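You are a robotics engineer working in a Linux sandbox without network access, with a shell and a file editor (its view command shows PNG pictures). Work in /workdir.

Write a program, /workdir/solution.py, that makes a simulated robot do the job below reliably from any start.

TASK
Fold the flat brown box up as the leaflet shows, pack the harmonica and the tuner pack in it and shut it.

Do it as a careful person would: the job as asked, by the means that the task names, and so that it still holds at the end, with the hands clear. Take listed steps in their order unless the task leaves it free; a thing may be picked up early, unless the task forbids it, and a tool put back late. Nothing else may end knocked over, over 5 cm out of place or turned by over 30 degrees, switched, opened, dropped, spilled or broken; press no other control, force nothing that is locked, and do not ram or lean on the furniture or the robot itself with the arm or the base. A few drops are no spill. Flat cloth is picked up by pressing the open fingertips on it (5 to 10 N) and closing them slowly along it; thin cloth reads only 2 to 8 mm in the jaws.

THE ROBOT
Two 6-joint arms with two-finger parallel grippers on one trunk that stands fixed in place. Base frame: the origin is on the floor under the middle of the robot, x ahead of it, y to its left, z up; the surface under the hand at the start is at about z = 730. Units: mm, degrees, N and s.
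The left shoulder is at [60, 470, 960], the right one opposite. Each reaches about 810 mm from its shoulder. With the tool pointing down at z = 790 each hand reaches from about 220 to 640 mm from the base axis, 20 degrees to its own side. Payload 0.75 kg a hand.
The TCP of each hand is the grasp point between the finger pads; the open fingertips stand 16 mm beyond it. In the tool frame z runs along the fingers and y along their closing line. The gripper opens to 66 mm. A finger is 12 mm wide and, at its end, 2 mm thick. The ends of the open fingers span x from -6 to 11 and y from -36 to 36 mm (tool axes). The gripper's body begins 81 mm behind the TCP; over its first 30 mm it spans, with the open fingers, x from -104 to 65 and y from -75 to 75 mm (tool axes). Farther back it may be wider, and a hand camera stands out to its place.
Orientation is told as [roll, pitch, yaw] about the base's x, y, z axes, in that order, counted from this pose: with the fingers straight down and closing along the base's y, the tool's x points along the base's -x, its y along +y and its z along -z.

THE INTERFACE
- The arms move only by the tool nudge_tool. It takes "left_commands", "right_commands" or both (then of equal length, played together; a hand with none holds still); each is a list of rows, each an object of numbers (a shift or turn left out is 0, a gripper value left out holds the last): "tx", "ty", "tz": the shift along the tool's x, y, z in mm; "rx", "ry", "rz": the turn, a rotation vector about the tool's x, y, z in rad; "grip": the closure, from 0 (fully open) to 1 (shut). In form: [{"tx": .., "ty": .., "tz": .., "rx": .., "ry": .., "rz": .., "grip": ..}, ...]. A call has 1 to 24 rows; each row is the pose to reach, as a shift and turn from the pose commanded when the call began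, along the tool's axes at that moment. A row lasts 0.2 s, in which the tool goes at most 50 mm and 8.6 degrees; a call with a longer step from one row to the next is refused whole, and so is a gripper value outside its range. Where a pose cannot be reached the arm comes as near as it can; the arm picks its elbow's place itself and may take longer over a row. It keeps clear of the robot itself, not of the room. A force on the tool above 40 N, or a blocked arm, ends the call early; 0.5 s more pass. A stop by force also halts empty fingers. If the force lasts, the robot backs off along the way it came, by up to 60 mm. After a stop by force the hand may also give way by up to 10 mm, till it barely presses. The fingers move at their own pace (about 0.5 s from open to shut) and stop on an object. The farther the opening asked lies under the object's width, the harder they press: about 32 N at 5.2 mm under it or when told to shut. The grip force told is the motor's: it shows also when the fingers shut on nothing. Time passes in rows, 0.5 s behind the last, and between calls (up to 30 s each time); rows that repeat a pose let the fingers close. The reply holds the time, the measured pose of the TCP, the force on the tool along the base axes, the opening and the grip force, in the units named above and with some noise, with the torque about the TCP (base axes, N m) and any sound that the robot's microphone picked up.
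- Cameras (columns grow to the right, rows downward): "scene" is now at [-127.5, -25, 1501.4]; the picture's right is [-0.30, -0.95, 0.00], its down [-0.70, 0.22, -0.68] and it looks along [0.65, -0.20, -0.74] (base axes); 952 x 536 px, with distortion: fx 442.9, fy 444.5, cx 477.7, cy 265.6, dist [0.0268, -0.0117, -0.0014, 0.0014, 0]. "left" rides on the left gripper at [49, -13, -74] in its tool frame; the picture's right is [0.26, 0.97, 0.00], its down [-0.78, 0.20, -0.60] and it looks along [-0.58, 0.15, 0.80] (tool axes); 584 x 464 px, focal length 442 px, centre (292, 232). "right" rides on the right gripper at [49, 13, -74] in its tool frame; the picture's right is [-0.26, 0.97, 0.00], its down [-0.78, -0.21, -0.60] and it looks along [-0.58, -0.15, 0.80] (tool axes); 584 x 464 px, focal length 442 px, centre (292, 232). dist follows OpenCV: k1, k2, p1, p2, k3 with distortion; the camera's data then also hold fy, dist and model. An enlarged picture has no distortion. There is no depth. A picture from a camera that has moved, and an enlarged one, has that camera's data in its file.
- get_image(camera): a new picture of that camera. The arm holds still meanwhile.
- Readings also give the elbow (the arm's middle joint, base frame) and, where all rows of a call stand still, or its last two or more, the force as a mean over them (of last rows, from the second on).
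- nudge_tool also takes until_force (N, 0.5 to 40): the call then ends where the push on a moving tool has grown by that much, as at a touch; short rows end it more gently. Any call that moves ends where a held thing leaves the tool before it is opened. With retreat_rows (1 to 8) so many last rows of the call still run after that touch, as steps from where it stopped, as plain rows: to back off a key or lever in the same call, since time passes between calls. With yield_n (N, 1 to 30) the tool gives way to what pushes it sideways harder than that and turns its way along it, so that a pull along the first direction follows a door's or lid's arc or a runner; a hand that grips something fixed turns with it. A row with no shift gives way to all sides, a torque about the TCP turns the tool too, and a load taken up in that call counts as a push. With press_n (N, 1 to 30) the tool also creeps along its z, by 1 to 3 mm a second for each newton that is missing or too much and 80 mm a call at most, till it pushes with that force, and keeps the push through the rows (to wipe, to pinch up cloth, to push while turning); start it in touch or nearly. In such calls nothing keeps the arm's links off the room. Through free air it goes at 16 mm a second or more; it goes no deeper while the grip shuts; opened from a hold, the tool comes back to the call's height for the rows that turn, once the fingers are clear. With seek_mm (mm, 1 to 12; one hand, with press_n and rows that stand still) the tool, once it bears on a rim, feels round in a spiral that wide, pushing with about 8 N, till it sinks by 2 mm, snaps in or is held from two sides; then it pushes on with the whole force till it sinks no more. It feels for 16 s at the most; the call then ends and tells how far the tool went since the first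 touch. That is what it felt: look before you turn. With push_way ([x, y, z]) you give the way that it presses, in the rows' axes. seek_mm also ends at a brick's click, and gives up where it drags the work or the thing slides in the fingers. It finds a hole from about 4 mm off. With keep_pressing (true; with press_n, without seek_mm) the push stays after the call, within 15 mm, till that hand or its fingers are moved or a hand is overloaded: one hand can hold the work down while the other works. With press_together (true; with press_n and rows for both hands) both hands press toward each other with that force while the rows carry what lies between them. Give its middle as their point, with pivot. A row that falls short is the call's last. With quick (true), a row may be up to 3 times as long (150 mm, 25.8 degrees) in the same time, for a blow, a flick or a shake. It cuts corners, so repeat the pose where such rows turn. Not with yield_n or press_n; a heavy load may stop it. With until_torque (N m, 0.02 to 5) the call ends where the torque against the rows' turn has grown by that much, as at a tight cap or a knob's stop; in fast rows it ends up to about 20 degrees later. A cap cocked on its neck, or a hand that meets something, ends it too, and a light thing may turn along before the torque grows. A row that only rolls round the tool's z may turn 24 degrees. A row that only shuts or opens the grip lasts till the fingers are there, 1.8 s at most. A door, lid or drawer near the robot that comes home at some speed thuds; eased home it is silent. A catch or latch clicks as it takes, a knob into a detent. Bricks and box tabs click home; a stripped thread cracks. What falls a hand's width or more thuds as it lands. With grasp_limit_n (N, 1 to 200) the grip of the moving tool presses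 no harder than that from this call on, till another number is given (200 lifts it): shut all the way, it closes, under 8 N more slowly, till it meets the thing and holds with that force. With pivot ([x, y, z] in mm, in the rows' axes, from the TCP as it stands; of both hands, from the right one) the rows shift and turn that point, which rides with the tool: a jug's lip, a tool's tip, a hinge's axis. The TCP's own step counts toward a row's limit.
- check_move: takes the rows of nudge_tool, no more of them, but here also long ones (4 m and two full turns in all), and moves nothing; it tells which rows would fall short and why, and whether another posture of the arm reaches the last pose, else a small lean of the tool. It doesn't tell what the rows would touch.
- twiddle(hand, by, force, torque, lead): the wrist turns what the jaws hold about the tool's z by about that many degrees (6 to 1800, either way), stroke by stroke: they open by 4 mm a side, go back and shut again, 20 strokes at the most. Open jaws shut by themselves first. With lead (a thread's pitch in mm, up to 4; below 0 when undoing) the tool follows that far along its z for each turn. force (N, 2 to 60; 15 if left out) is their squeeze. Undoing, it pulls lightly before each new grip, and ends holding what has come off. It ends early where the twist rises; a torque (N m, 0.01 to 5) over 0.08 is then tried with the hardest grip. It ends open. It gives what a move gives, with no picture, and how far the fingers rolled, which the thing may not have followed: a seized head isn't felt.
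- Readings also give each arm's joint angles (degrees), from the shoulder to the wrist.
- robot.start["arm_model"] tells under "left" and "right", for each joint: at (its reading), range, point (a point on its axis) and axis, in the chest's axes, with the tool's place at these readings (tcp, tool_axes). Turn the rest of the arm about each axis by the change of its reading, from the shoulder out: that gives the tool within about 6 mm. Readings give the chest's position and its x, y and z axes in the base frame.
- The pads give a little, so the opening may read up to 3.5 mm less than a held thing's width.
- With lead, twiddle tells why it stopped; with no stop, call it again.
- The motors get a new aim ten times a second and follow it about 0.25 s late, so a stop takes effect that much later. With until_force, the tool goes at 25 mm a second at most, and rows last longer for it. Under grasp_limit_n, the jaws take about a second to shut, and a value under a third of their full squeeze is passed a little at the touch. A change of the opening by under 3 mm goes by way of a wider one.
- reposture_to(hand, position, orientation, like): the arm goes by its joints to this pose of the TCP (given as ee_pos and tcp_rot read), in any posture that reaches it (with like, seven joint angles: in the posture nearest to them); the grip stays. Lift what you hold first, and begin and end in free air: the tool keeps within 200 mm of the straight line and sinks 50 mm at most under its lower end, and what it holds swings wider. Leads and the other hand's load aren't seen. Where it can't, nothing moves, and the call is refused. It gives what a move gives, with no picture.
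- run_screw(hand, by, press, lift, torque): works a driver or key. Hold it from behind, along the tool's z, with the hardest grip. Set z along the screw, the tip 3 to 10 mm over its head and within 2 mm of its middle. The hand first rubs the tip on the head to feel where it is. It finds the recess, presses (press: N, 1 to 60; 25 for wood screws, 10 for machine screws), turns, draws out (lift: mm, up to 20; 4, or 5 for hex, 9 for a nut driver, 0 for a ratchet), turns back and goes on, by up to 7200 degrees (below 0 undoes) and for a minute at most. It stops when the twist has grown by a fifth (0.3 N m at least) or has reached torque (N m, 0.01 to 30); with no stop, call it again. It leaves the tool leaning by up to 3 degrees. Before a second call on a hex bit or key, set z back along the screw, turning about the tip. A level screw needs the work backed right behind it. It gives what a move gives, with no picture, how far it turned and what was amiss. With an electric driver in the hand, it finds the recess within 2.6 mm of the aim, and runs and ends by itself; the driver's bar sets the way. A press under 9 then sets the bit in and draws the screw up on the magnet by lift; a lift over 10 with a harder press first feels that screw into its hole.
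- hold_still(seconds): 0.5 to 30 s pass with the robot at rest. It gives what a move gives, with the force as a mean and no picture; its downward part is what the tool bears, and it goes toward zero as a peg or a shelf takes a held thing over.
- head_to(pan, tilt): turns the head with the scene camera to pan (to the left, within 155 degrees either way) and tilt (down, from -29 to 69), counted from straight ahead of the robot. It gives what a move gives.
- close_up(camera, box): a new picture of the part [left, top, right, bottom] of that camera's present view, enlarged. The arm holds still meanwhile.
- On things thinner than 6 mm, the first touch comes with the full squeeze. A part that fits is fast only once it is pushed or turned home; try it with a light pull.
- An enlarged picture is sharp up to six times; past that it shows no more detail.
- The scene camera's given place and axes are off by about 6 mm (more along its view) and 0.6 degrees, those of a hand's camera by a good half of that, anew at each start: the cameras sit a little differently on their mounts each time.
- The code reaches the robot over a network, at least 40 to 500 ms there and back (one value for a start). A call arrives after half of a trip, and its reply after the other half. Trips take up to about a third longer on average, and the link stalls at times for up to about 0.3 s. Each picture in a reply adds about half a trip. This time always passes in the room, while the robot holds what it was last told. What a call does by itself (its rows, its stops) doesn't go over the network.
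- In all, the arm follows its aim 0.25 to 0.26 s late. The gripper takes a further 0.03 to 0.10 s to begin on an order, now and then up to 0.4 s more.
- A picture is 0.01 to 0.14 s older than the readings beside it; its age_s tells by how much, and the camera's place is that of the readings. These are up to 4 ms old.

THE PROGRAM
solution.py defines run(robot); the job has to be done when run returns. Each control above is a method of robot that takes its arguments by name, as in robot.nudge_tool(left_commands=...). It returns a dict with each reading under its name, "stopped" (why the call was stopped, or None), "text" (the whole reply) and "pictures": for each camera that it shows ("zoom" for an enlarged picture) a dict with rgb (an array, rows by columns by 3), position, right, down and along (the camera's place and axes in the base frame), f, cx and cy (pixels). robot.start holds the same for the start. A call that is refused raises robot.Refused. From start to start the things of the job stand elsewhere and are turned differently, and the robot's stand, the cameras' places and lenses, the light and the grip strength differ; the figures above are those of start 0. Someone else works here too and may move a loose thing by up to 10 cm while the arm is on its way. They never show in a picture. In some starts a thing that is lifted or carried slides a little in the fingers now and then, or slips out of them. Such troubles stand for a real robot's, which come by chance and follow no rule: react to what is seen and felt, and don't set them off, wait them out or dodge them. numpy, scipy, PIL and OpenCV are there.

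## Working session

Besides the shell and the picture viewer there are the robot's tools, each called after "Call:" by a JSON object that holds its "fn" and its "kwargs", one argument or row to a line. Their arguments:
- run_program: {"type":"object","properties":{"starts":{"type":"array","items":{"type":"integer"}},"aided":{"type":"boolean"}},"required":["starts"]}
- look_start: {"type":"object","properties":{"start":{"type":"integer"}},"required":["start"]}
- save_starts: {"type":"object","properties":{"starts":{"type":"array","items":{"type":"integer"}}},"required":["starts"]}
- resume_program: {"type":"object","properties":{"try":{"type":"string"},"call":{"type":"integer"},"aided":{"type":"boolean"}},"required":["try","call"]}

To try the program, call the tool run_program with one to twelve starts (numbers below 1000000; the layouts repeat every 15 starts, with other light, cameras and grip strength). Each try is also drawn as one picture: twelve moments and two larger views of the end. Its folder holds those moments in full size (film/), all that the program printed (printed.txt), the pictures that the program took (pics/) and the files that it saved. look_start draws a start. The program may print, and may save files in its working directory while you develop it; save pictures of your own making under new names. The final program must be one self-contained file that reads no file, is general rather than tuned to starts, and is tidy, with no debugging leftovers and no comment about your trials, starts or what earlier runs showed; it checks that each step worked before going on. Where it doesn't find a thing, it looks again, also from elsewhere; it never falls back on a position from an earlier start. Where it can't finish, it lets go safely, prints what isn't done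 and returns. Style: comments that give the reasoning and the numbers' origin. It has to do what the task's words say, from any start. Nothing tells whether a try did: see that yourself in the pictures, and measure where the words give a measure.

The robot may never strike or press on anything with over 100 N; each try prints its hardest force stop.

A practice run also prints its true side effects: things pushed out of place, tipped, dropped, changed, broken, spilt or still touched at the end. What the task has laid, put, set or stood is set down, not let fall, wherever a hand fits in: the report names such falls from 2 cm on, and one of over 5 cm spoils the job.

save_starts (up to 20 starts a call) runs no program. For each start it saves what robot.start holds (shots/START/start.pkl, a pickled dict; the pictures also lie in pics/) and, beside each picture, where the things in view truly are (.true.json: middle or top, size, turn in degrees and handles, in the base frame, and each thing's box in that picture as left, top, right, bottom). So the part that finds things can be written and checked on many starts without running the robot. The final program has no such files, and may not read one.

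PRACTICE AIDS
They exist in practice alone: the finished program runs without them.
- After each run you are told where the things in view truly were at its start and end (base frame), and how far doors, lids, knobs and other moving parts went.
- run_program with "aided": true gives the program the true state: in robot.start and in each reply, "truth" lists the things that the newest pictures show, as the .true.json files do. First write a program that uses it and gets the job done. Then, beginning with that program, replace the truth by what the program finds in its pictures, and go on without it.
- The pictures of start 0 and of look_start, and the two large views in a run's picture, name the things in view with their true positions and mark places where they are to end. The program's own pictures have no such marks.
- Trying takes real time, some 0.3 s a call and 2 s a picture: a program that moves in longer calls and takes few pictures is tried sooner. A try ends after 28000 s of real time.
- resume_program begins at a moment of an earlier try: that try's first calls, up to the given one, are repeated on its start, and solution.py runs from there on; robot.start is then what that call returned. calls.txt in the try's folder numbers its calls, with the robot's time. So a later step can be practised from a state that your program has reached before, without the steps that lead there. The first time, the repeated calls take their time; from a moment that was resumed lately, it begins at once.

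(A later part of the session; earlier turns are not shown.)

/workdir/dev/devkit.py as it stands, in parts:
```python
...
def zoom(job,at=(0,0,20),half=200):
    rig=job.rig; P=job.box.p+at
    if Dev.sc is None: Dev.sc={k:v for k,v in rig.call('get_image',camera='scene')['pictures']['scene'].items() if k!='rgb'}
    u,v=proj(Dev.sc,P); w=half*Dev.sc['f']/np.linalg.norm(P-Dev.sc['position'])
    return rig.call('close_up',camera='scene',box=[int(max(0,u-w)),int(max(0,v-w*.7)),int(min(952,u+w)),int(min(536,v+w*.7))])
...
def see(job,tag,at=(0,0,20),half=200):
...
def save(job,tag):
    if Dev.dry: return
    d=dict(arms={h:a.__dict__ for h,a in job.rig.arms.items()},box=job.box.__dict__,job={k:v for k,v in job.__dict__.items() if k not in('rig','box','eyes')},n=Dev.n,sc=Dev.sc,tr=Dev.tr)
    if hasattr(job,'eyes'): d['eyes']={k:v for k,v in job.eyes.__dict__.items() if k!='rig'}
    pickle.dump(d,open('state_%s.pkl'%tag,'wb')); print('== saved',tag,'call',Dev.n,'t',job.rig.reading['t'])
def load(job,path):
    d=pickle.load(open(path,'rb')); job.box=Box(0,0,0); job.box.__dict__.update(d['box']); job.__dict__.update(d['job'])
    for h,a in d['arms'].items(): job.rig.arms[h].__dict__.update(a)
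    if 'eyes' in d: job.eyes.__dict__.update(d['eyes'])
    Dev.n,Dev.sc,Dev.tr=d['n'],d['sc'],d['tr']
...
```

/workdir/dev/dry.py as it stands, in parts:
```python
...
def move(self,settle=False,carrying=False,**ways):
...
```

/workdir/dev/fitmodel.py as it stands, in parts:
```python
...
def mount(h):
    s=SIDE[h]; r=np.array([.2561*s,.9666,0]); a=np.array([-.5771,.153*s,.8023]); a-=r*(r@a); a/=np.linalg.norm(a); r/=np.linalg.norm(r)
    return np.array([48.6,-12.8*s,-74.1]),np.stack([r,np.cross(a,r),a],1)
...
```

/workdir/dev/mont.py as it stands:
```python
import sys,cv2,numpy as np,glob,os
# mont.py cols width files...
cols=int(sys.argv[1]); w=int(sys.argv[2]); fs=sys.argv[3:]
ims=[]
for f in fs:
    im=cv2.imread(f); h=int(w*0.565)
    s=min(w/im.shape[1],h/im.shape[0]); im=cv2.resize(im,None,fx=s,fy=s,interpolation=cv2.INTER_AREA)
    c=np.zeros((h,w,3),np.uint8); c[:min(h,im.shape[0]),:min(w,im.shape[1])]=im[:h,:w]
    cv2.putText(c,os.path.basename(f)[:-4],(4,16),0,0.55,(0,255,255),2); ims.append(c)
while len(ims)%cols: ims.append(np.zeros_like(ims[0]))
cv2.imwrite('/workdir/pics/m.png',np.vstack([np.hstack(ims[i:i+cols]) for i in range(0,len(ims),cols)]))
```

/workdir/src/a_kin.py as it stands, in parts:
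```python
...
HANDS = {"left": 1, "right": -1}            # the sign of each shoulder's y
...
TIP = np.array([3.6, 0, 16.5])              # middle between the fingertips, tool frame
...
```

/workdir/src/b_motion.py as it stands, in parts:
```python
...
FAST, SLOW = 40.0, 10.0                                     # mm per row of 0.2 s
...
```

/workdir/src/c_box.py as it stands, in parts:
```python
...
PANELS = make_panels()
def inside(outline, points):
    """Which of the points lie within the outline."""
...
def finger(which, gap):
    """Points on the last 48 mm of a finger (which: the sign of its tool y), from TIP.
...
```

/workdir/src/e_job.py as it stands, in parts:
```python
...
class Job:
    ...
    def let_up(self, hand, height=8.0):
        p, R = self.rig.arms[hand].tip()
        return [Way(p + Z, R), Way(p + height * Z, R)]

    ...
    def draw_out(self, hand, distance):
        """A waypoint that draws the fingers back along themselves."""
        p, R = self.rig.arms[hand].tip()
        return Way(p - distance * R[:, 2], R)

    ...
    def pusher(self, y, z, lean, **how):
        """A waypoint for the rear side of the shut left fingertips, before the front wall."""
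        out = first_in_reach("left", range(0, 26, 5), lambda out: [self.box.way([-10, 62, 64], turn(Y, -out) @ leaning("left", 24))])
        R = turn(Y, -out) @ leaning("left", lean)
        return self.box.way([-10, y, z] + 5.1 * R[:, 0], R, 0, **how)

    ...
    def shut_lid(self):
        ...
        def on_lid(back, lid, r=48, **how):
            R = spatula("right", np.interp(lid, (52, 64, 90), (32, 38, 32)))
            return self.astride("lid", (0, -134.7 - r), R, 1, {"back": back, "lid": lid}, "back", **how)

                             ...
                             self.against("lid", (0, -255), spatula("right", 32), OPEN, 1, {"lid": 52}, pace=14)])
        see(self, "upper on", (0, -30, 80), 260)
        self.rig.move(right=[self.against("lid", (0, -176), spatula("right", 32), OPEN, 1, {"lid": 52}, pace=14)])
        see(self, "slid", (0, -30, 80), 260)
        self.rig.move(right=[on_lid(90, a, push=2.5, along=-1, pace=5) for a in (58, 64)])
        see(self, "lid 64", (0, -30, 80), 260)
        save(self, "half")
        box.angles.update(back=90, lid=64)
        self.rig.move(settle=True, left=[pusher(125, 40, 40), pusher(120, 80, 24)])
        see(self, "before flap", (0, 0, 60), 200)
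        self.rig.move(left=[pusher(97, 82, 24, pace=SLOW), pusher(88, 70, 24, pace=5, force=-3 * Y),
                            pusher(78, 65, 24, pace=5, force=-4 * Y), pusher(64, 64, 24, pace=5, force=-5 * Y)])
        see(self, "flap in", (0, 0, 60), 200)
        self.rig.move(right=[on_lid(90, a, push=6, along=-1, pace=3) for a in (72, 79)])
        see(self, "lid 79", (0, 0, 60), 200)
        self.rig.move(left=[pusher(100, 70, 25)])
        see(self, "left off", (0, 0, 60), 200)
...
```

Call:
{"fn": "resume_program", "kwargs": {
  "try": "035_start0",
  "call": 172,
  "aided": true
}}

```text
start 0: the program ran to its end; ended at 309 s after 30 calls; force stops 0; side effects: none; picture: runs/036_start0/film.png
truly, at the start (base frame, mm): flat brown box middle [451.0, -34.0, 739.0], turned -180.0 degrees; harmonica middle [517.0, 221.0, 748.0], turned 159.0 degrees; flat brown box inside top [451.0, -36.0, 741.0], turned -180.0 degrees; tuner pack middle [549.0, -430.0, 749.0], turned 180.0 degrees; flat brown box right lid wing middle [350.0, -249.0, 739.0], turned to 0.0 degrees (shut 90.0, open 0.0); flat brown box right back ear middle [339.0, -142.0, 739.0], turned to 0.0 degrees (shut 90.0, open 0.0); flat brown box lid middle [452.0, -245.0, 739.0], turned to 0.0 degrees (shut 90.0, open 0.0); flat brown box back wall middle [452.0, -142.0, 739.0], turned to -0.0 degrees (shut 90.0, open 0.0); black work board middle [452.0, -112.0, 734.0], turned -90.0 degrees; flat brown box right side middle [338.0, -34.0, 739.0], turned to -0.0 degrees (shut 90.0, open 0.0); flat brown box lid flap middle [453.0, -344.0, 739.0], turned to 0.0 degrees (shut 90.0, open 0.0); flat brown box left lid wing middle [555.0, -248.0, 739.0], turned to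 0.0 degrees (shut 90.0, open 0.0); flat brown box left back ear middle [565.0, -141.0, 739.0], turned to 0.0 degrees (shut 90.0, open 0.0); flat brown box right front ear middle [338.0, 73.0, 739.0], turned to -0.0 degrees (shut 90.0, open 0.0); flat brown box left side middle [564.0, -33.0, 739.0], turned to -0.0 degrees (shut 90.0, open 0.0); flat brown box front wall middle [451.0, 74.0, 739.0], turned to -0.0 degrees (shut 90.0, open 0.0)
truly, at the end (base frame, mm): flat brown box middle [387.0, -33.0, 739.0], turned -179.0 degrees; flat brown box wall top middle [386.0, 46.0, 793.0], turned to 81.1 degrees (shut 90.0, open 0.0); flat brown box front wall middle [386.0, 49.0, 766.0], turned to 89.5 degrees (shut 90.0, open 0.0); flat brown box inner wall middle [386.0, 42.0, 767.0], turned to 98.0 degrees (shut 90.0, open 0.0); flat brown box lid flap middle [386.0, 38.0, 764.0], turned to 85.2 degrees (shut 90.0, open 0.0); flat brown box right front ear middle [330.0, 45.0, 765.0], turned to 89.6 degrees (shut 90.0, open 0.0); flat brown box back wall middle [389.0, -115.0, 766.0], turned to 87.8 degrees (shut 90.0, open 0.0); flat brown box right back ear middle [332.0, -112.0, 765.0], turned to 89.5 degrees (shut 90.0, open 0.0); flat brown box lid middle [387.0, -40.0, 789.0], turned to 94.6 degrees (shut 90.0, open 0.0); black work board middle [452.0, -112.0, 734.0], turned -90.0 degrees; flat brown box right lid wing middle [307.0, -38.0, 769.0], turned to 93.0 degrees (shut 90.0, open 0.0); flat brown box right side middle [301.0, -34.0, 766.0], turned to 91.3 degrees (shut 90.0, open 0.0); flat brown box left lid wing middle [468.0, -36.0, 769.0], turned to 94.8 degrees (shut 90.0, open 0.0); flat brown box left side middle [473.0, -31.0, 766.0], turned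 to 91.2 degrees (shut 90.0, open 0.0); box leaflet middle [776.0, -129.0, 863.0], turned -88.0 degrees; green patch plug middle [782.0, 133.0, 736.0], turned 180.0 degrees
truly, parts that move: flat brown box right lid wing turns from 90 (shut) to 0 (open) degrees: 0 at the start, 0 to 164.8 on the way, 93 at the end; flat brown box right back ear turns from 90 (shut) to 0 (open) degrees: 0 at the start, 0 to 90 on the way, 89.5 at the end; flat brown box lid turns from 90 (shut) to 0 (open) degrees: 0 at the start, -0.7 to 94.6 on the way, 94.6 at the end; flat brown box back wall turns from 90 (shut) to 0 (open) degrees: -0 at the start, -1.9 to 90.5 on the way, 87.8 at the end; flat brown box right side turns from 90 (shut) to 0 (open) degrees: -0 at the start, -0 to 91.4 on the way, 91.3 at the end; flat brown box lid flap turns from 90 (shut) to 0 (open) degrees: 0 at the start, -11 to 113.3 on the way, 85.2 at the end; flat brown box left lid wing turns from 90 (shut) to 0 (open) degrees: 0 at the start, 0 to 168 on the way, 94.8 at the end; flat brown box left back ear turns from 90 (shut) to 0 (open) degrees: 0 at the start, 0 to 88 on the way, 88 at the end
176 277s at lid: L[-10 88 21] e[0 0 0] F[-2 4 2] g0 R[-18 -295  28] e[2 -4 1] F[0 -2 7] g64
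       BOX [0 0 1] yaw 0 tilt 0, wing- 94, bear- 88, lid 3, side- 91, flap 50, wing+ 96, bear+ 88, fear- 90?, side+ 91, front 90, fear+ 90?, inner 98, top 81
178 280s under lid: L[-9 87 20] e[1 0 -1] F[-3 2 2] g0 R[-19 -252  28] e[1 -1 1] F[-1 0 2] g65
       BOX [0 0 1] yaw 0 tilt 0
180 285s lid over: L[-9 87 20] e[1 0 -1] F[-2 4 2] g0 R[-16 40 158] e[4 -4 -5] F[-2 -3 2] g65
       BOX [0 0 1] yaw 0 tilt 0, bear- 90, lid 52, back 90
== saved over call 180 t 284.7
183 287s upper on: L[-9 87 20] e[1 0 -1] F[-2 1 1] g0 R[4 -17 113] e[4 -2 0] F[-3 -2 2] g65
       BOX [ 1 -1  1] yaw 0 tilt 0
185 289s slid: L[-9 87 20] e[1 0 -1] F[0 1 1] g0 R[3 -80 66] e[3 -2 2] F[1 0 4] g65
       BOX [ 1 -1  1] yaw 0 tilt 0, lid 48
187 291s lid 64: L[-8 87 20] e[2 0 -1] F[-1 2 1] g0 R[4 -62 59] e[4 -1 -1] F[0 -1 3] g56
       BOX [1 0 1] yaw 0 tilt 0, lid 63
== saved half call 187 t 290.8
189 292s before flap: L[-11 125 79] e[-1 0 1] F[0 0 -3] g0 R[4 -62 59] e[4 -1 -1] F[0 -1 3] g56
       BOX [1 0 1] yaw 0 tilt 0
191 296s flap in: L[-10 69 58] e[0 1 -4] F[-3 7 -2] g0 R[4 -63 60] e[4 -2 0] F[-3 -5 11] g56
       BOX [1 0 1] yaw 0 tilt 0, flap 105
193 298s lid 79: L[-11 69 57] e[-1 0 -5] F[-1 8 -2] g0 R[6 -61 54] e[6 -2 5] F[-4 -8 16] g59
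       BOX [1 1 1] yaw 0 tilt 0, lid 70, flap 113
195 299s left off: L[-8 103 68] e[2 -2 0] F[4 -4 -2] g0 R[4 -60 48] e[4 -1 -1] F[1 -2 6] g59
       BOX [0 3 1] yaw 0 tilt 0, lid 82, back 87, flap 93
197 301s lid 90: L[-10 104 68] e[0 -1 0] F[4 -3 -3] g0 R[1 -61 38] e[1 -3 -3] F[-4 -4 14] g60
       BOX [0 3 1] yaw 0 tilt 0, lid 92, back 90, flap 88
200 303s let go: L[-10 104 68] e[0 -1 1] F[3 -2 -2] g0 R[6 -93 98] e[6 0 2] F[3 3 -2] g66
       BOX [0 3 1] yaw 0 tilt 0, lid 95, back 88, flap 85
202 309s shut: L[-10 104 69] e[0 -1 2] F[3 -2 -1] g0 R[5 -94 98] e[5 -1 2] F[3 3 -2] g66
       BOX [0 3 1] yaw 0 tilt 0
```

```bash
cd /workdir && python3 dev/mont.py 3 520 $(ls runs/036_start0/pics/*zoom.png | tail -9)
```

```text
(no output)
```

View /workdir/pics/m.png

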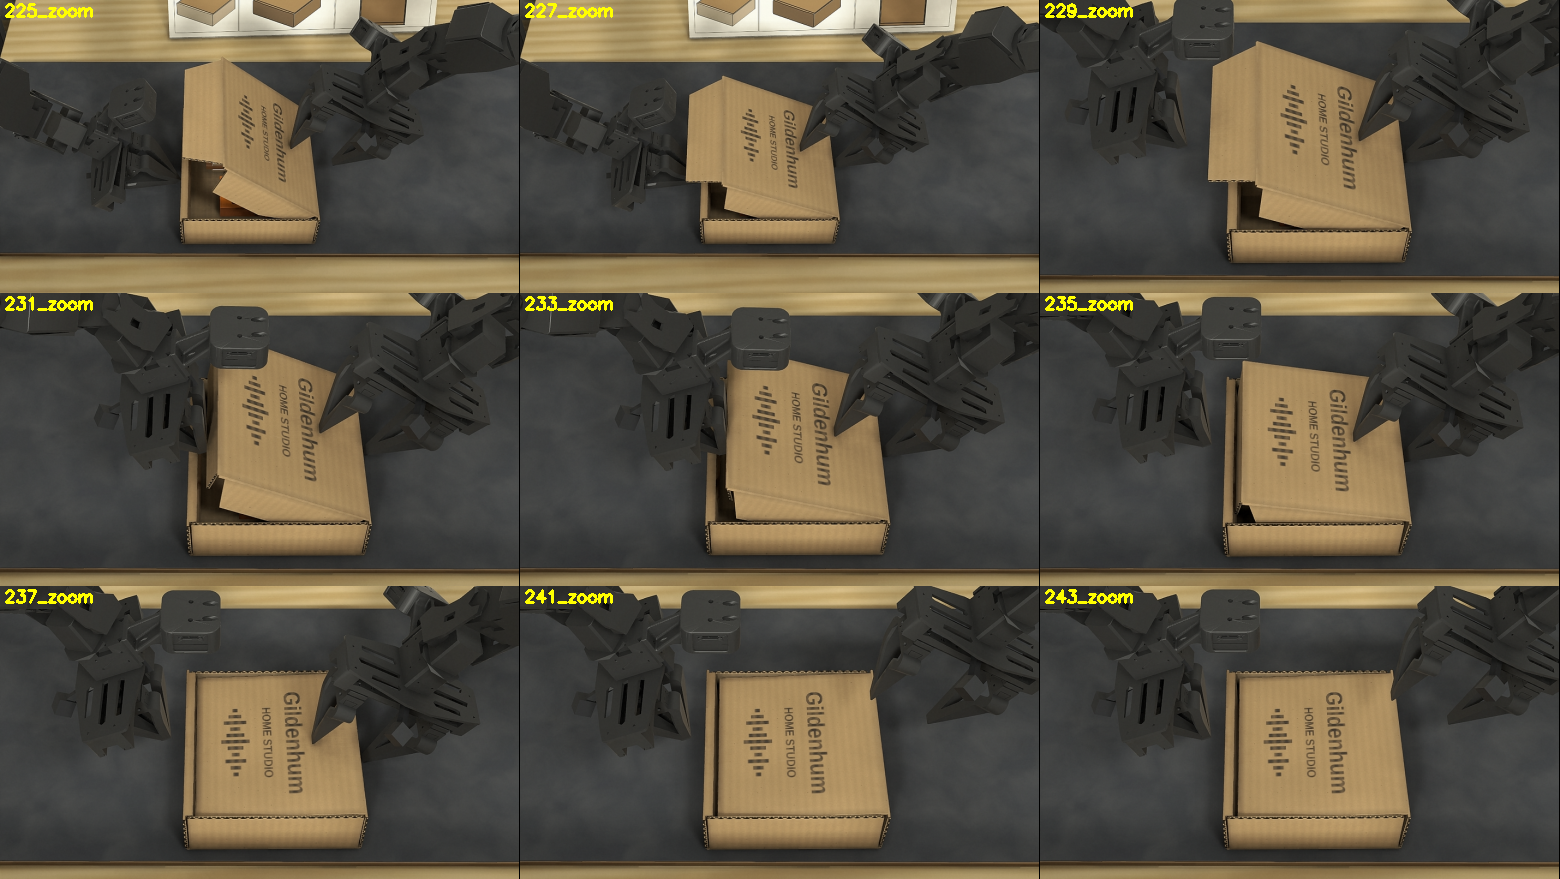

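```bash
cd /workdir && python3 - <<'E'
s=open('src/e_job.py').read()
a=s.index('        self.rig.move(settle=True, left=[pusher(125, 40, 40)')
s=s[:a]+'''        self.rig.move(settle=True, left=[pusher(125, 40, 40), pusher(120, 82, 22)])
        see(self, "before flap", (0, 0, 60), 200)
        self.rig.move(left=[pusher(97, 84, 22, pace=SLOW), pusher(88, 72, 22, pace=5, force=-3 * Y),
                            pusher(78, 67, 26, pace=5, force=-4 * Y), pusher(65.5, 68, 36, pace=5, force=-5 * Y)])
        see(self, "flap in", (0, 0, 60), 200)
        self.rig.move(right=[on_lid(90, a, push=p, along=-1, pace=2) for a, p in ((72, 10), (80, 14))])
        see(self, "lid 80", (0, 0, 60), 200)
        self.rig.move(left=[pusher(85, 72, 30), pusher(85, 95, 24), pusher(50, 95, 24)])
        see(self, "left off", (0, 0, 60), 200)
        self.rig.move(left=[pusher(50, 60, 24, pace=7, force=-4 * Z, rest=1)], right=[on_lid(90, 84, push=3)])
        see(self, "lid 90", (0, 0, 60), 200)
        self.rig.move(right=[on_lid(90, 84, off=6, clear=6)], left=self.let_up("left", 60))
        self.rig.move(right=[self.draw_out("right", 60)])
        see(self, "let go", (0, 0, 60), 200)
'''
open('src/e_job.py','w').write(s)
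E
cat dev/e2.py dev/fitcal.py; time python3 dev/fitmodel.py runs/004_start0 runs/004_start4 | grep -A1 -E " [03] cost"; ls runs/004_start0/pics | head -60 | tr '\n' ' '; python3 dev/mont.py 4 400 $(ls runs/004_start0/pics/*left.png | head -8) $(ls runs/004_start0/pics/*right.png | head -4)
```

```text
def run(robot):
    b=Bot(robot); rng=np.random.default_rng(1)
    B=[t for t in robot.start['truth'] if t['name']=='flat brown box'][0]; c=np.array(B['centre'])
    b.call('head_to',pan=0,tilt=50)
    data=[]
    for h,o in (('left','right'),('right','left')):
        b.go(o,[300,420*SIDE[o],1050],rpy2R([0,0,0]))
        k=0
        while k<22:
            yaw=rng.uniform(-130,130); R=rv(np.r_[rng.uniform(-.7,.7,2),0])@rpy2R([0,0,yaw])
            look=R@[-.45,.1*SIDE[h],.89]
            if look[2]>-.6: continue
            tgt=c+[rng.uniform(-110,110),rng.uniform(-200,120),0]
            z=rng.uniform(860,920); cam=tgt+look*(z+60-739)/look[2]
            p=cam-R@[49,0,-74]; q=ik(h,p,R)
            if q is None or p[0]<290 or p[0]>560 or q[4]>120 or q[4]<25 or abs(q[5])>160 or abs(q[3])>80 or q[1]>65 or q[2]<20 or p[2]<820: continue
            q0=joints(b.last,h)
            b.path(h,[fk(h,q0+(q-q0)*t) for t in (.25,.5,.75,1)]); 
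            r=b.call('get_image',camera=h); k+=1
            data.append((h,b.cmd[h],r))
    b.go(h,[300,420*SIDE[h],1050],rpy2R([0,0,0]))
    r=b.zoom(c+[0,-70,0],330); data.append(('scene',None,r))
    pickle.dump((B,data),open('cal.pkl','wb'))
    print(max(np.linalg.norm(np.array(r[h+'_ee_pos'])-cm[0]) for h,cm,r in data[:-1]))
import sys
for f in('lib0','kin','vis'): exec(open(f'/workdir/dev/{f}.py').read())
run=sys.argv[1]
B,data=pickle.load(open(run+'/cal.pkl','rb'))
Rb=rv([0,0,np.radians(B['yaw']+180)]); c=np.r_[B['centre'][:2],741]
X=np.c_[EP,0*EP[:,0]]@Rb.T+c; N=np.c_[EN,0*EP[:,0]]@Rb.T
out=[]
for i,(h,cmd,r) in enumerate(data):
    p=list(r['pictures'].values())[0]; C0,R0=p['position'],camR(p)
    C,R,inf=fit_cam(p,h,X,N,C0,R0)
    sd=np.sqrt(np.diag(np.linalg.inv(inf['J'].T@inf['J'])))*.5
    print(i,h,C-C0,np.degrees(lg(R@R0.T)),'n',inf['ok'].sum(),'frac %.2f rms %.2f'%(inf['frac'],np.std(inf['res'])),'sd',sd[:3].max().round(1))
    out.append((h,cmd,{k:v for k,v in p.items() if k!='rgb'},C,R,inf))
pickle.dump((B,out),open(run+'/fit.pkl','wb'))
_start0 left 0 cost 37 tip rms [0.58 0.85 1.07] 
   off [ 0.42  0.76 -0.84 -1.97  1.68 -1.65] mount [-2.69 -3.17  2.38 -0.23  0.08  0.15]
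--
_start0 left 3 cost 33 tip rms [0.52 0.8  1.01] 
   off [ 0.45  0.58 -0.53 -1.98  1.72 -1.63] mount [-2.72 -3.22  2.8  -0.2   0.06  0.14] 
--
_start0 right 0 cost 32 tip rms [0.65 0.88 2.43] 
   off [ 0.68  0.03 -0.19 -1.1  -0.07  1.31] mount [-6.79  2.87  0.15  0.62  0.31  0.17]
--
_start0 right 3 cost 24 tip rms [0.62 0.74 2.37] 
   off [ 0.66 -0.09  0.12 -1.04 -0.06  1.27] mount [-6.79  2.84  0.34  0.61  0.33  0.18] 
--
_start4 left 0 cost 84 tip rms [1.15 1.88 1.78] 
   off [-0.57  0.19 -0.33  3.29 -2.66  1.06] mount [-6.34  0.46  3.07 -0.07 -0.06 -0.06]
--
_start4 left 3 cost 80 tip rms [1.09 1.92 1.79] 
   off [-0.6  -0.27 -0.23  3.28 -2.71  1.01] mount [-6.2   0.51  3.59 -0.11 -0.09 -0.08] 
--
_start4 right 0 cost 42 tip rms [0.87 0.83 0.98] 
   off [-0.45  0.18 -0.06 -0.23  1.02 -0.35] mount [-1.75 -1.75  4.07  0.04  0.13  0.11]
--
_start4 right 3 cost 40 tip rms [0.87 0.75 0.95] 
   off [-0.4   0.35  0.01 -0.24  1.08 -0.38] mount [-1.73 -1.69  3.77  0.05  0.11  0.09] 
000_left.json 000_left.png 000_right.json 000_right.png 000_scene.json 000_scene.png 005_left.json 005_left.png 007_left.json 007_left.png 010_left.json 010_left.png 012_left.json 012_left.png 014_left.json 014_left.png 017_left.json 017_left.png 019_left.json 019_left.png 021_left.json 021_left.png 025_left.json 025_left.png 028_left.json 028_left.png 030_left.json 030_left.png 032_left.json 032_left.png 035_left.json 035_left.png 037_left.json 037_left.png 039_left.json 039_left.png 042_left.json 042_left.png 044_left.json 044_left.png 047_left.json 047_left.png 051_left.json 051_left.png 053_left.json 053_left.png 056_left.json 056_left.png 058_left.json 058_left.png 062_right.json 062_right.png 065_right.json 065_right.png 067_right.json 067_right.png 070_right.json 070_right.png 074_right.json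 074_right.png 
real	0m24.145s
user	0m24.032s
sys	0m0.117s
```

View /workdir/pics/m.png

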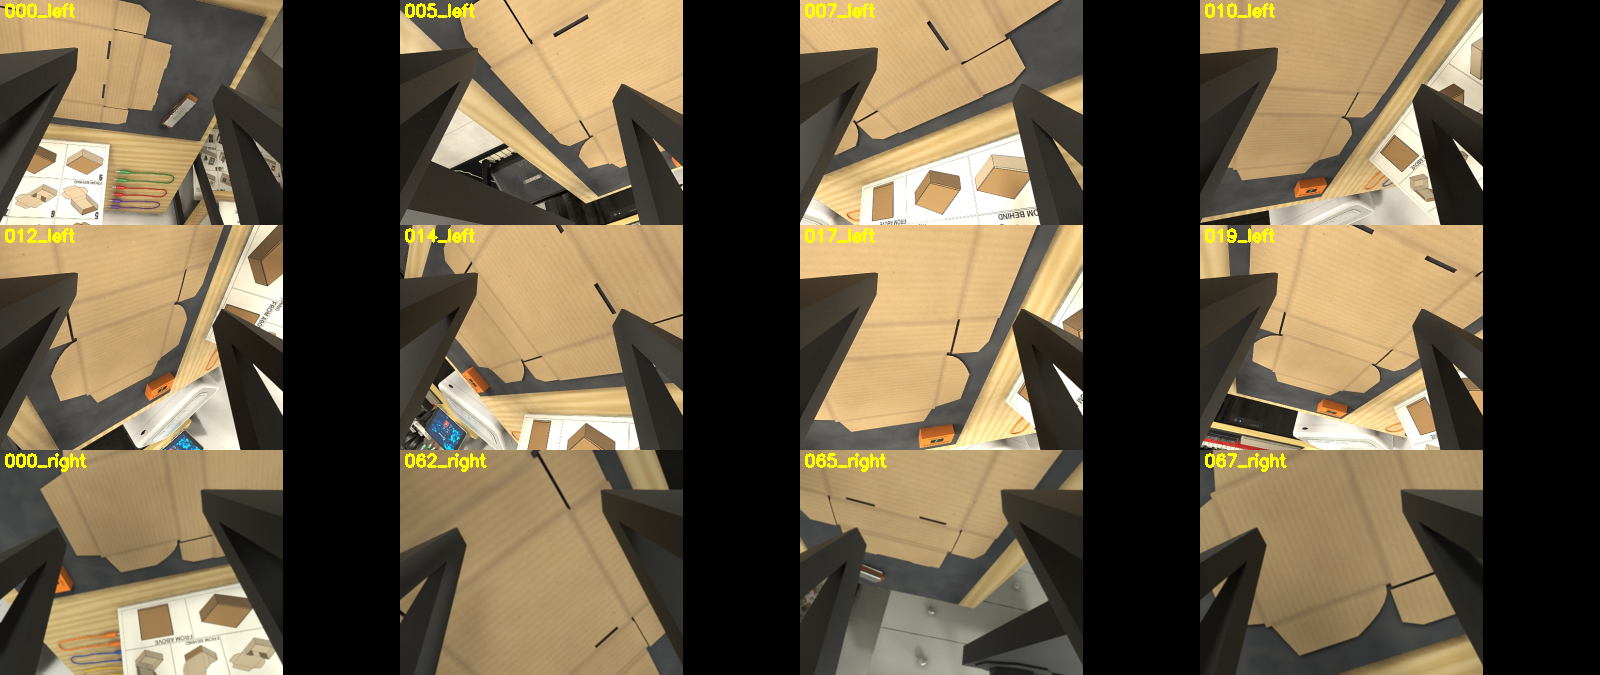

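```bash
cd /workdir && python3 - <<'E'
from PIL import Image
import glob,json
a=Image.open('runs/004_start0/pics/017_left.png'); b=Image.open('runs/004_start0/pics/067_right.png'); c=Image.open('runs/035_start0/pics/222_zoom.png')
z=sorted(glob.glob('runs/004_start0/pics/*zoom.png'))[-1]; d=Image.open(z); print(d.size,c.size,json.load(open(z[:-3]+'json')))
m=Image.new('RGB',(1500,1000))
m.paste(a.crop((100,60,250,185)).resize((600,500),Image.BICUBIC),(0,0))
m.paste(b.crop((340,40,490,165)).resize((600,500),Image.BICUBIC),(0,500))
m.paste(c.crop((240,80,690,520)).resize((900,880),Image.BICUBIC),(600,0))
m.save('pics/m.png')
E
```

```text
(952, 537) (952, 537) {'position': [-126.2, 0.1, 1497.7], 'right': [0.0014, -1.0, 0.0], 'down': [-0.7653, -0.0011, -0.6437], 'along': [0.6437, 0.0009, -0.7653], 'f': 1393.3, 'cx': 326.1, 'cy': 201.2, 'age_s': 0.029}
```

View /workdir/pics/m.png

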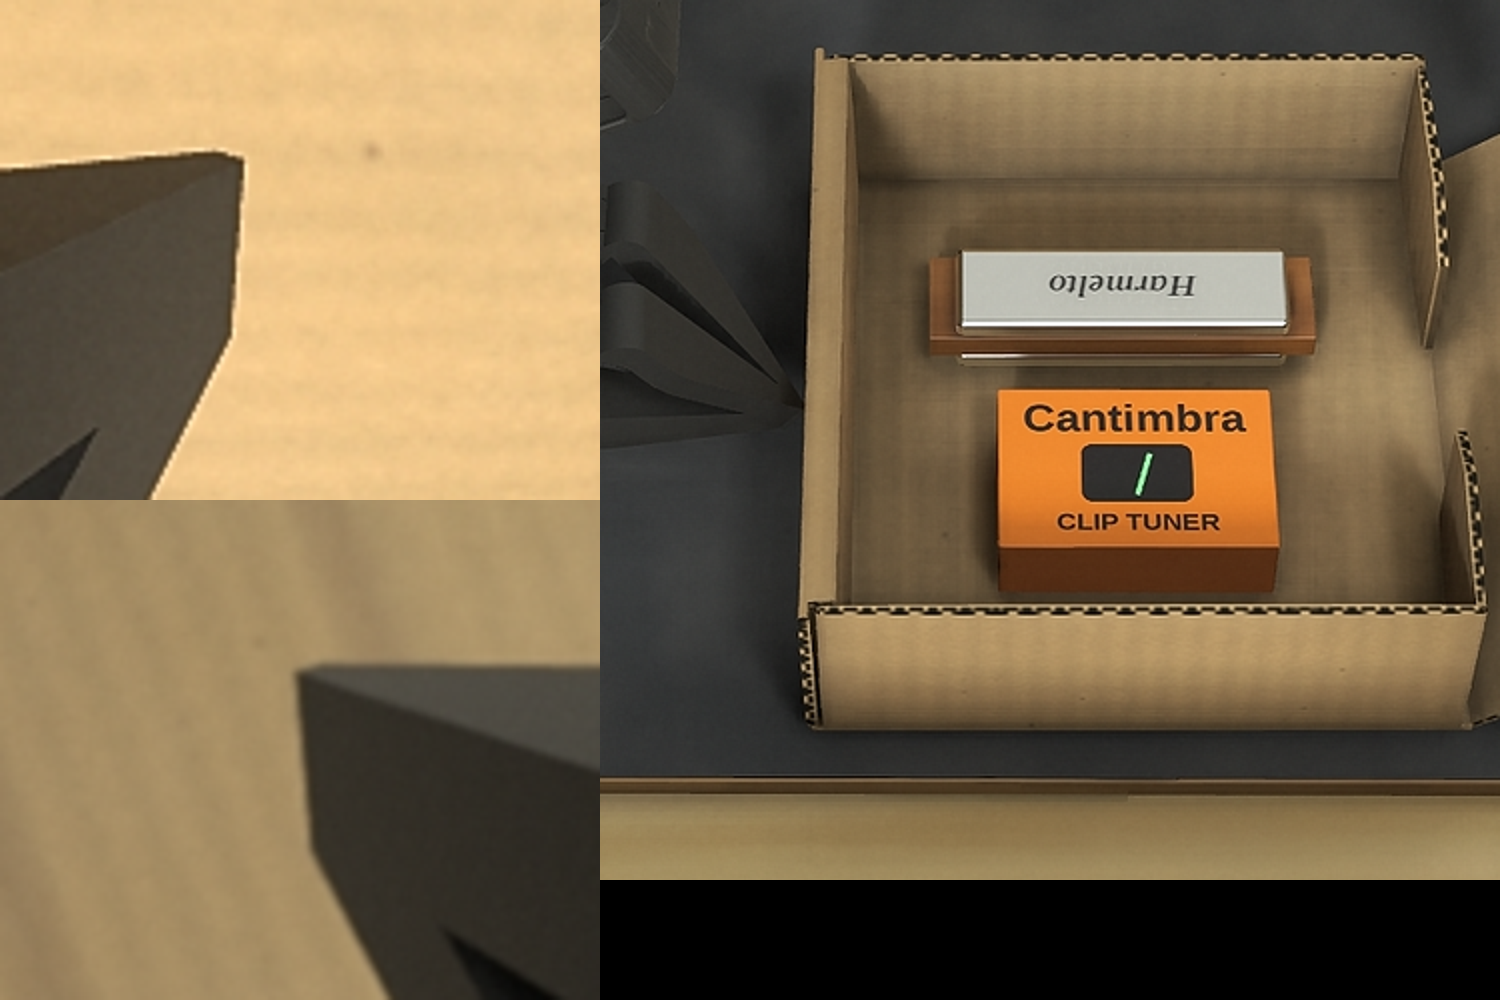

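```bash
cd /workdir && cat > src/d_eyes.py <<'E'

# ---------------------------------------------------------------------------- seeing

FLUTE = 8.5         # pitch of the corrugation, which shows as dashes on edges cut across it


class View:
    """A picture without distortion, and where it was taken from."""

    def __init__(self, picture):
        self.rgb = picture["rgb"].astype(np.float32)
        self.focus = np.array([picture["f"], picture.get("fy", picture["f"])])
        self.centre = np.array([picture["cx"], picture["cy"]]) - 0.5
        u, _, v = np.linalg.svd(np.stack([picture[k] for k in ("right", "down", "along")], 1))
        self.given = self.pose = np.array(picture["position"], float), u @ v
        # Brown card stands out from the grey board and arms in any light.
        card = cv2.GaussianBlur(self.rgb[..., 0] - 0.5 * self.rgb[..., 2], (0, 0), 0.7)
        self.card = card / np.percentile(card, 90)

    def pixels(self, points):
        local = (points - self.pose[0]) @ self.pose[1]
        return self.centre + self.focus * local[..., :2] / np.maximum(local[..., 2:], 1)

    def at(self, pixels, image=None):
        """Values at pixels; NaN outside the picture."""
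        return map_coordinates(self.card if image is None else image, [pixels[..., 1], pixels[..., 0]],
                               order=1, cval=np.nan)

    def frames(self, points, tangents, outward):
        """For pieces of edge: their pixels, their extent and their outward normal in the picture."""
        uv = self.pixels(points)
        along = self.pixels(points + tangents / 2) - self.pixels(points - tangents / 2)
        normal = along[:, ::-1] * [1, -1] / (np.linalg.norm(along, axis=1, keepdims=True) + 1e-9)
        return uv, along, normal * np.sign(((self.pixels(points + outward) - uv) * normal).sum(1, keepdims=True))

    def strength(self, uv, along, normal, fluted, reach, width):
        """How much each piece looks like its kind of edge, at offsets along its normal: a rim
        is a drop from card to something dark, a fluted edge is a band that flickers along it."""
        offsets = np.arange(-reach - 3 * width, reach + 3 * width + 0.1, 0.5)
        patch = self.at(uv[:, None, None] + offsets[:, None, None] * normal[:, None, None]
                        + np.linspace(-0.75, 0.75, 12, endpoint=False)[:, None] * along[:, None, None])
        mean = patch.mean(2)
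        level = gaussian_filter1d(mean, 2 * width, axis=1)
        drop = -5 * width * gaussian_filter1d(mean, 2 * width, axis=1, order=1) / (level + 0.1)
        flicker = np.abs(patch[..., 4:] - patch[..., :-4]).mean(2)
        band = 5 * (gaussian_filter1d(flicker, 2 * width, axis=1) - gaussian_filter1d(flicker, 6 * width, axis=1))
        keep = np.abs(offsets) <= reach
        return offsets[keep], np.nan_to_num(np.where(fluted[:, None], band / (level + 0.1), drop)[:, keep])

    def edges(self, uv, along, normal, fluted, reach, width):
        """The pixels at which the pieces are found, and which of them are."""
        offsets, value = self.strength(uv, along, normal, fluted, reach, width)
        best = np.argmax(np.minimum(value, 0.6 + 0.2 * value) * (1 - 0.4 * (offsets / reach) ** 2), 1)
        k = np.clip(best, 1, len(offsets) - 2)
        a, b, c = (value[np.arange(len(k)), k + i] for i in (-1, 0, 1))
        shift = offsets[k] + 0.25 * np.clip((a - c) / np.minimum(a - 2 * b + c, -1e-6), -2, 2)
        return uv + shift[:, None] * normal, (b > 0.3) & (k == best)


def make_pieces():
    """The panels' outlines cut into pieces a flute long: panel, middle, extent, outward normal."""
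    pieces = []
    for name, (_, _, _, outline) in PANELS.items():
        corners = np.c_[np.array(outline), np.zeros(len(outline))]
        for a, b in zip(corners, np.roll(corners, -1, 0)):
            n = int(np.linalg.norm(b - a) / FLUTE - 0.3)
            t = (b - a) / np.linalg.norm(b - a)
            out = np.cross(t, Z)
            out = -out if inside(outline, ((a + b) / 2 + out / 2)[None])[0] else out
            pieces += [(name, (a + b) / 2 + (i - (n - 1) / 2) * FLUTE * t, FLUTE * t, out) for i in range(n)]
    names, *rest = zip(*pieces)
    return (np.array([list(PANELS).index(name) for name in names]), *map(np.array, rest))


class Outline:
    """The pieces of the box's edges that show from a place, the arms aside."""

    PANEL, MIDDLE, EXTENT, OUT = make_pieces()
    CUT = ~np.any([inside(panel[3], MIDDLE + OUT) for panel in PANELS.values() for MIDDLE, OUT in [(MIDDLE, OUT)]], 0)
E
python3 - <<'E'
import pickle,numpy as np,glob,json
for k in range(15):
    s=pickle.load(open(f'/workdir/shots/{k}/start.pkl','rb'))
    T={}
    for f in glob.glob(f'/workdir/shots/{k}/pics/*.true.json'):
        d=json.load(open(f)); d=d if isinstance(d,list) else d.get('things',d)
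        for t in d: T[t['name']]=t
    p=s['pictures']
    print(k,T['flat brown box']['centre'][2],s['chest position'],s['head pan, tilt'],np.array(s['left_ee_pos']).round(),np.array(s['right_ee_pos']).round(),[ (round(p[c]['f']),p[c]['cx'],p[c]['rgb'].shape[1], 'dist' in p[c]) for c in p], p['scene']['position'])
E
```

```text
0 739.0 [0.1, -0.1, 960.0] [-17.5, 47.3] [ 282.   61. 1074.] [ 367. -198. 1004.] [(443, 477.7, 952, True), (442, 292.0, 584, False), (442, 292.0, 584, False)] [-127.5  -25.  1501.4]
1 739.0 [0.0, 0.1, 960.0] [-10.2, 55.7] [344.  76. 976.] [ 316. -157. 1059.] [(442, 477.7, 952, True), (442, 292.0, 584, False), (442, 292.0, 584, False)] [-133.3  -13.2 1489.7]
2 739.0 [0.2, 0.1, 960.0] [4.1, 66.8] [ 263.  120. 1070.] [ 279.  -73. 1071.] [(424, 477.7, 952, True), (442, 292.0, 584, False), (442, 292.0, 584, False)] [-145.9    4.4 1475.6]
3 739.0 [-0.1, -0.0, 960.0] [-11.3, 62.9] [ 321.  148. 1057.] [ 323. -143. 1061.] [(401, 477.7, 952, True), (442, 292.0, 584, False), (442, 292.0, 584, False)] [-142.4  -12.9 1481.1]
4 739.0 [-0.0, -0.1, 960.0] [-9.1, 60.5] [ 389.  232. 1016.] [ 329. -128. 1057.] [(367, 477.7, 952, True), (442, 292.0, 584, False), (442, 292.0, 584, False)] [-138.9  -10.8 1483.9]
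5 739.0 [0.0, -0.1, 959.9] [4.1, 65.5] [345.  72. 972.] [ 388. -328. 1050.] [(398, 477.7, 952, True), (442, 292.0, 584, False), (442, 292.0, 584, False)] [-144.6    4.5 1478.2]
6 739.0 [0.0, -0.1, 960.0] [-6.1, 60.6] [ 349.   44. 1016.] [ 358. -216. 1070.] [(382, 477.7, 952, True), (442, 292.0, 584, False), (442, 292.0, 584, False)] [-138.6   -7.2 1483.8]
7 739.0 [0.1, 0.1, 959.9] [-9.0, 52.3] [ 396.  289. 1026.] [ 351.  -30. 1006.] [(428, 477.7, 952, True), (442, 292.0, 584, False), (442, 292.0, 584, False)] [-129.5  -12.2 1494.4]
8 739.0 [-0.0, -0.1, 960.0] [-18.7, 63.1] [333. 115. 996.] [ 308. -172. 1068.] [(339, 477.7, 952, True), (442, 292.0, 584, False), (442, 292.0, 584, False)] [-144.8  -21.  1480.8]
9 739.0 [-0.0, -0.0, 959.9] [0.0, 50.1] [ 431.  268. 1008.] [344. -71. 969.] [(368, 477.7, 952, True), (442, 292.0, 584, False), (442, 292.0, 584, False)] [-1.2460e+02  1.0000e-01  1.4956e+03]
10 739.0 [0.0, -0.1, 960.0] [-15.3, 56.1] [ 319.  152. 1039.] [ 329. -126. 1052.] [(417, 477.7, 952, True), (442, 292.0, 584, False), (442, 292.0, 584, False)] [-135.4  -19.5 1489.4]
11 739.0 [-0.1, 0.1, 959.8] [-17.4, 61.4] [349.  48. 981.] [ 339. -244. 1104.] [(344, 477.7, 952, True), (442, 292.0, 584, False), (442, 292.0, 584, False)] [-142.2  -20.2 1482.8]
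12 739.0 [0.1, -0.1, 960.0] [-21.0, 55.0] [ 335.  108. 1010.] [ 359. -213. 1050.] [(377, 477.7, 952, True), (442, 292.0, 584, False), (442, 292.0, 584, False)] [-136.4  -27.  1490.5]
13 739.0 [-0.0, -0.1, 959.9] [-8.0, 54.2] [ 314.  160. 1044.] [ 274.  -88. 1057.] [(437, 477.7, 952, True), (442, 292.0, 584, False), (442, 292.0, 584, False)] [-131.4  -10.6 1491.9]
14 739.0 [0.1, -0.2, 959.8] [17.6, 51.7] [357. 216. 979.] [ 277.  -81. 1044.] [(355, 477.7, 952, True), (442, 292.0, 584, False), (442, 292.0, 584, False)] [-131.6   23.9 1495.4]
```

```bash
cd /workdir && cat > dev/fing.py <<'E'
exec(open('/workdir/dev/env.py').read())
res=pickle.load(open('/tmp/ba0.pkl','rb')); rows=[]
for k in (0,4):
    B,data=pickle.load(open(f'runs/004_start{k}/cal.pkl','rb')); x,mount=res[k]; ims=[]
    for h in HANDS:
        pics=[list(r['pictures'].values())[0] for hh,c,r in data if hh==h]
        p=dict(pics[0]); p['rgb']=np.percentile([q['rgb'] for q in pics],75,axis=0).astype(np.uint8); v=View(p)
        v.pose=moved(mount[h],(x[9:21] if h=='left' else x[21:33])[6:]); print(k,h,mount[h][0],v.pose[0],pics[0]['rgb'].shape)
        pickle.dump((p,v.pose,mount[h]),open(f'/tmp/fing{k}{h}.pkl','wb'))
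        im=cv2.resize(p['rgb'],None,fx=3,fy=3,interpolation=cv2.INTER_CUBIC)
        for w in(1,-1):
            f=finger(w,66).reshape(2,5,-1,3)+TIP
            for line in (f[0,0],f[0,4],f[1,0],f[1,4],f[0,:,0]):
                cv2.polylines(im,[((v.pixels(line)+.5)*3).astype(np.int32)],False,(0,255,0),1)
        ims.append(np.hstack([im[150:800,250:700],im[150:800,1100:1550]]))
    rows.append(np.hstack(ims))
Image.fromarray(np.vstack(rows)).save('pics/m.png')
E
python3 dev/fing.py
```

```text
0 left [ 48.55 -12.51 -74.74] [ 46.32 -15.81 -73.53] (464, 584, 3)
0 right [ 48.33  12.6  -73.63] [ 40.04  15.56 -71.85] (464, 584, 3)
4 left [ 48.59 -12.6  -74.65] [ 42.39 -12.71 -72.32] (464, 584, 3)
4 right [ 48.6   12.87 -73.64] [ 47.15  10.89 -69.31] (464, 584, 3)
```

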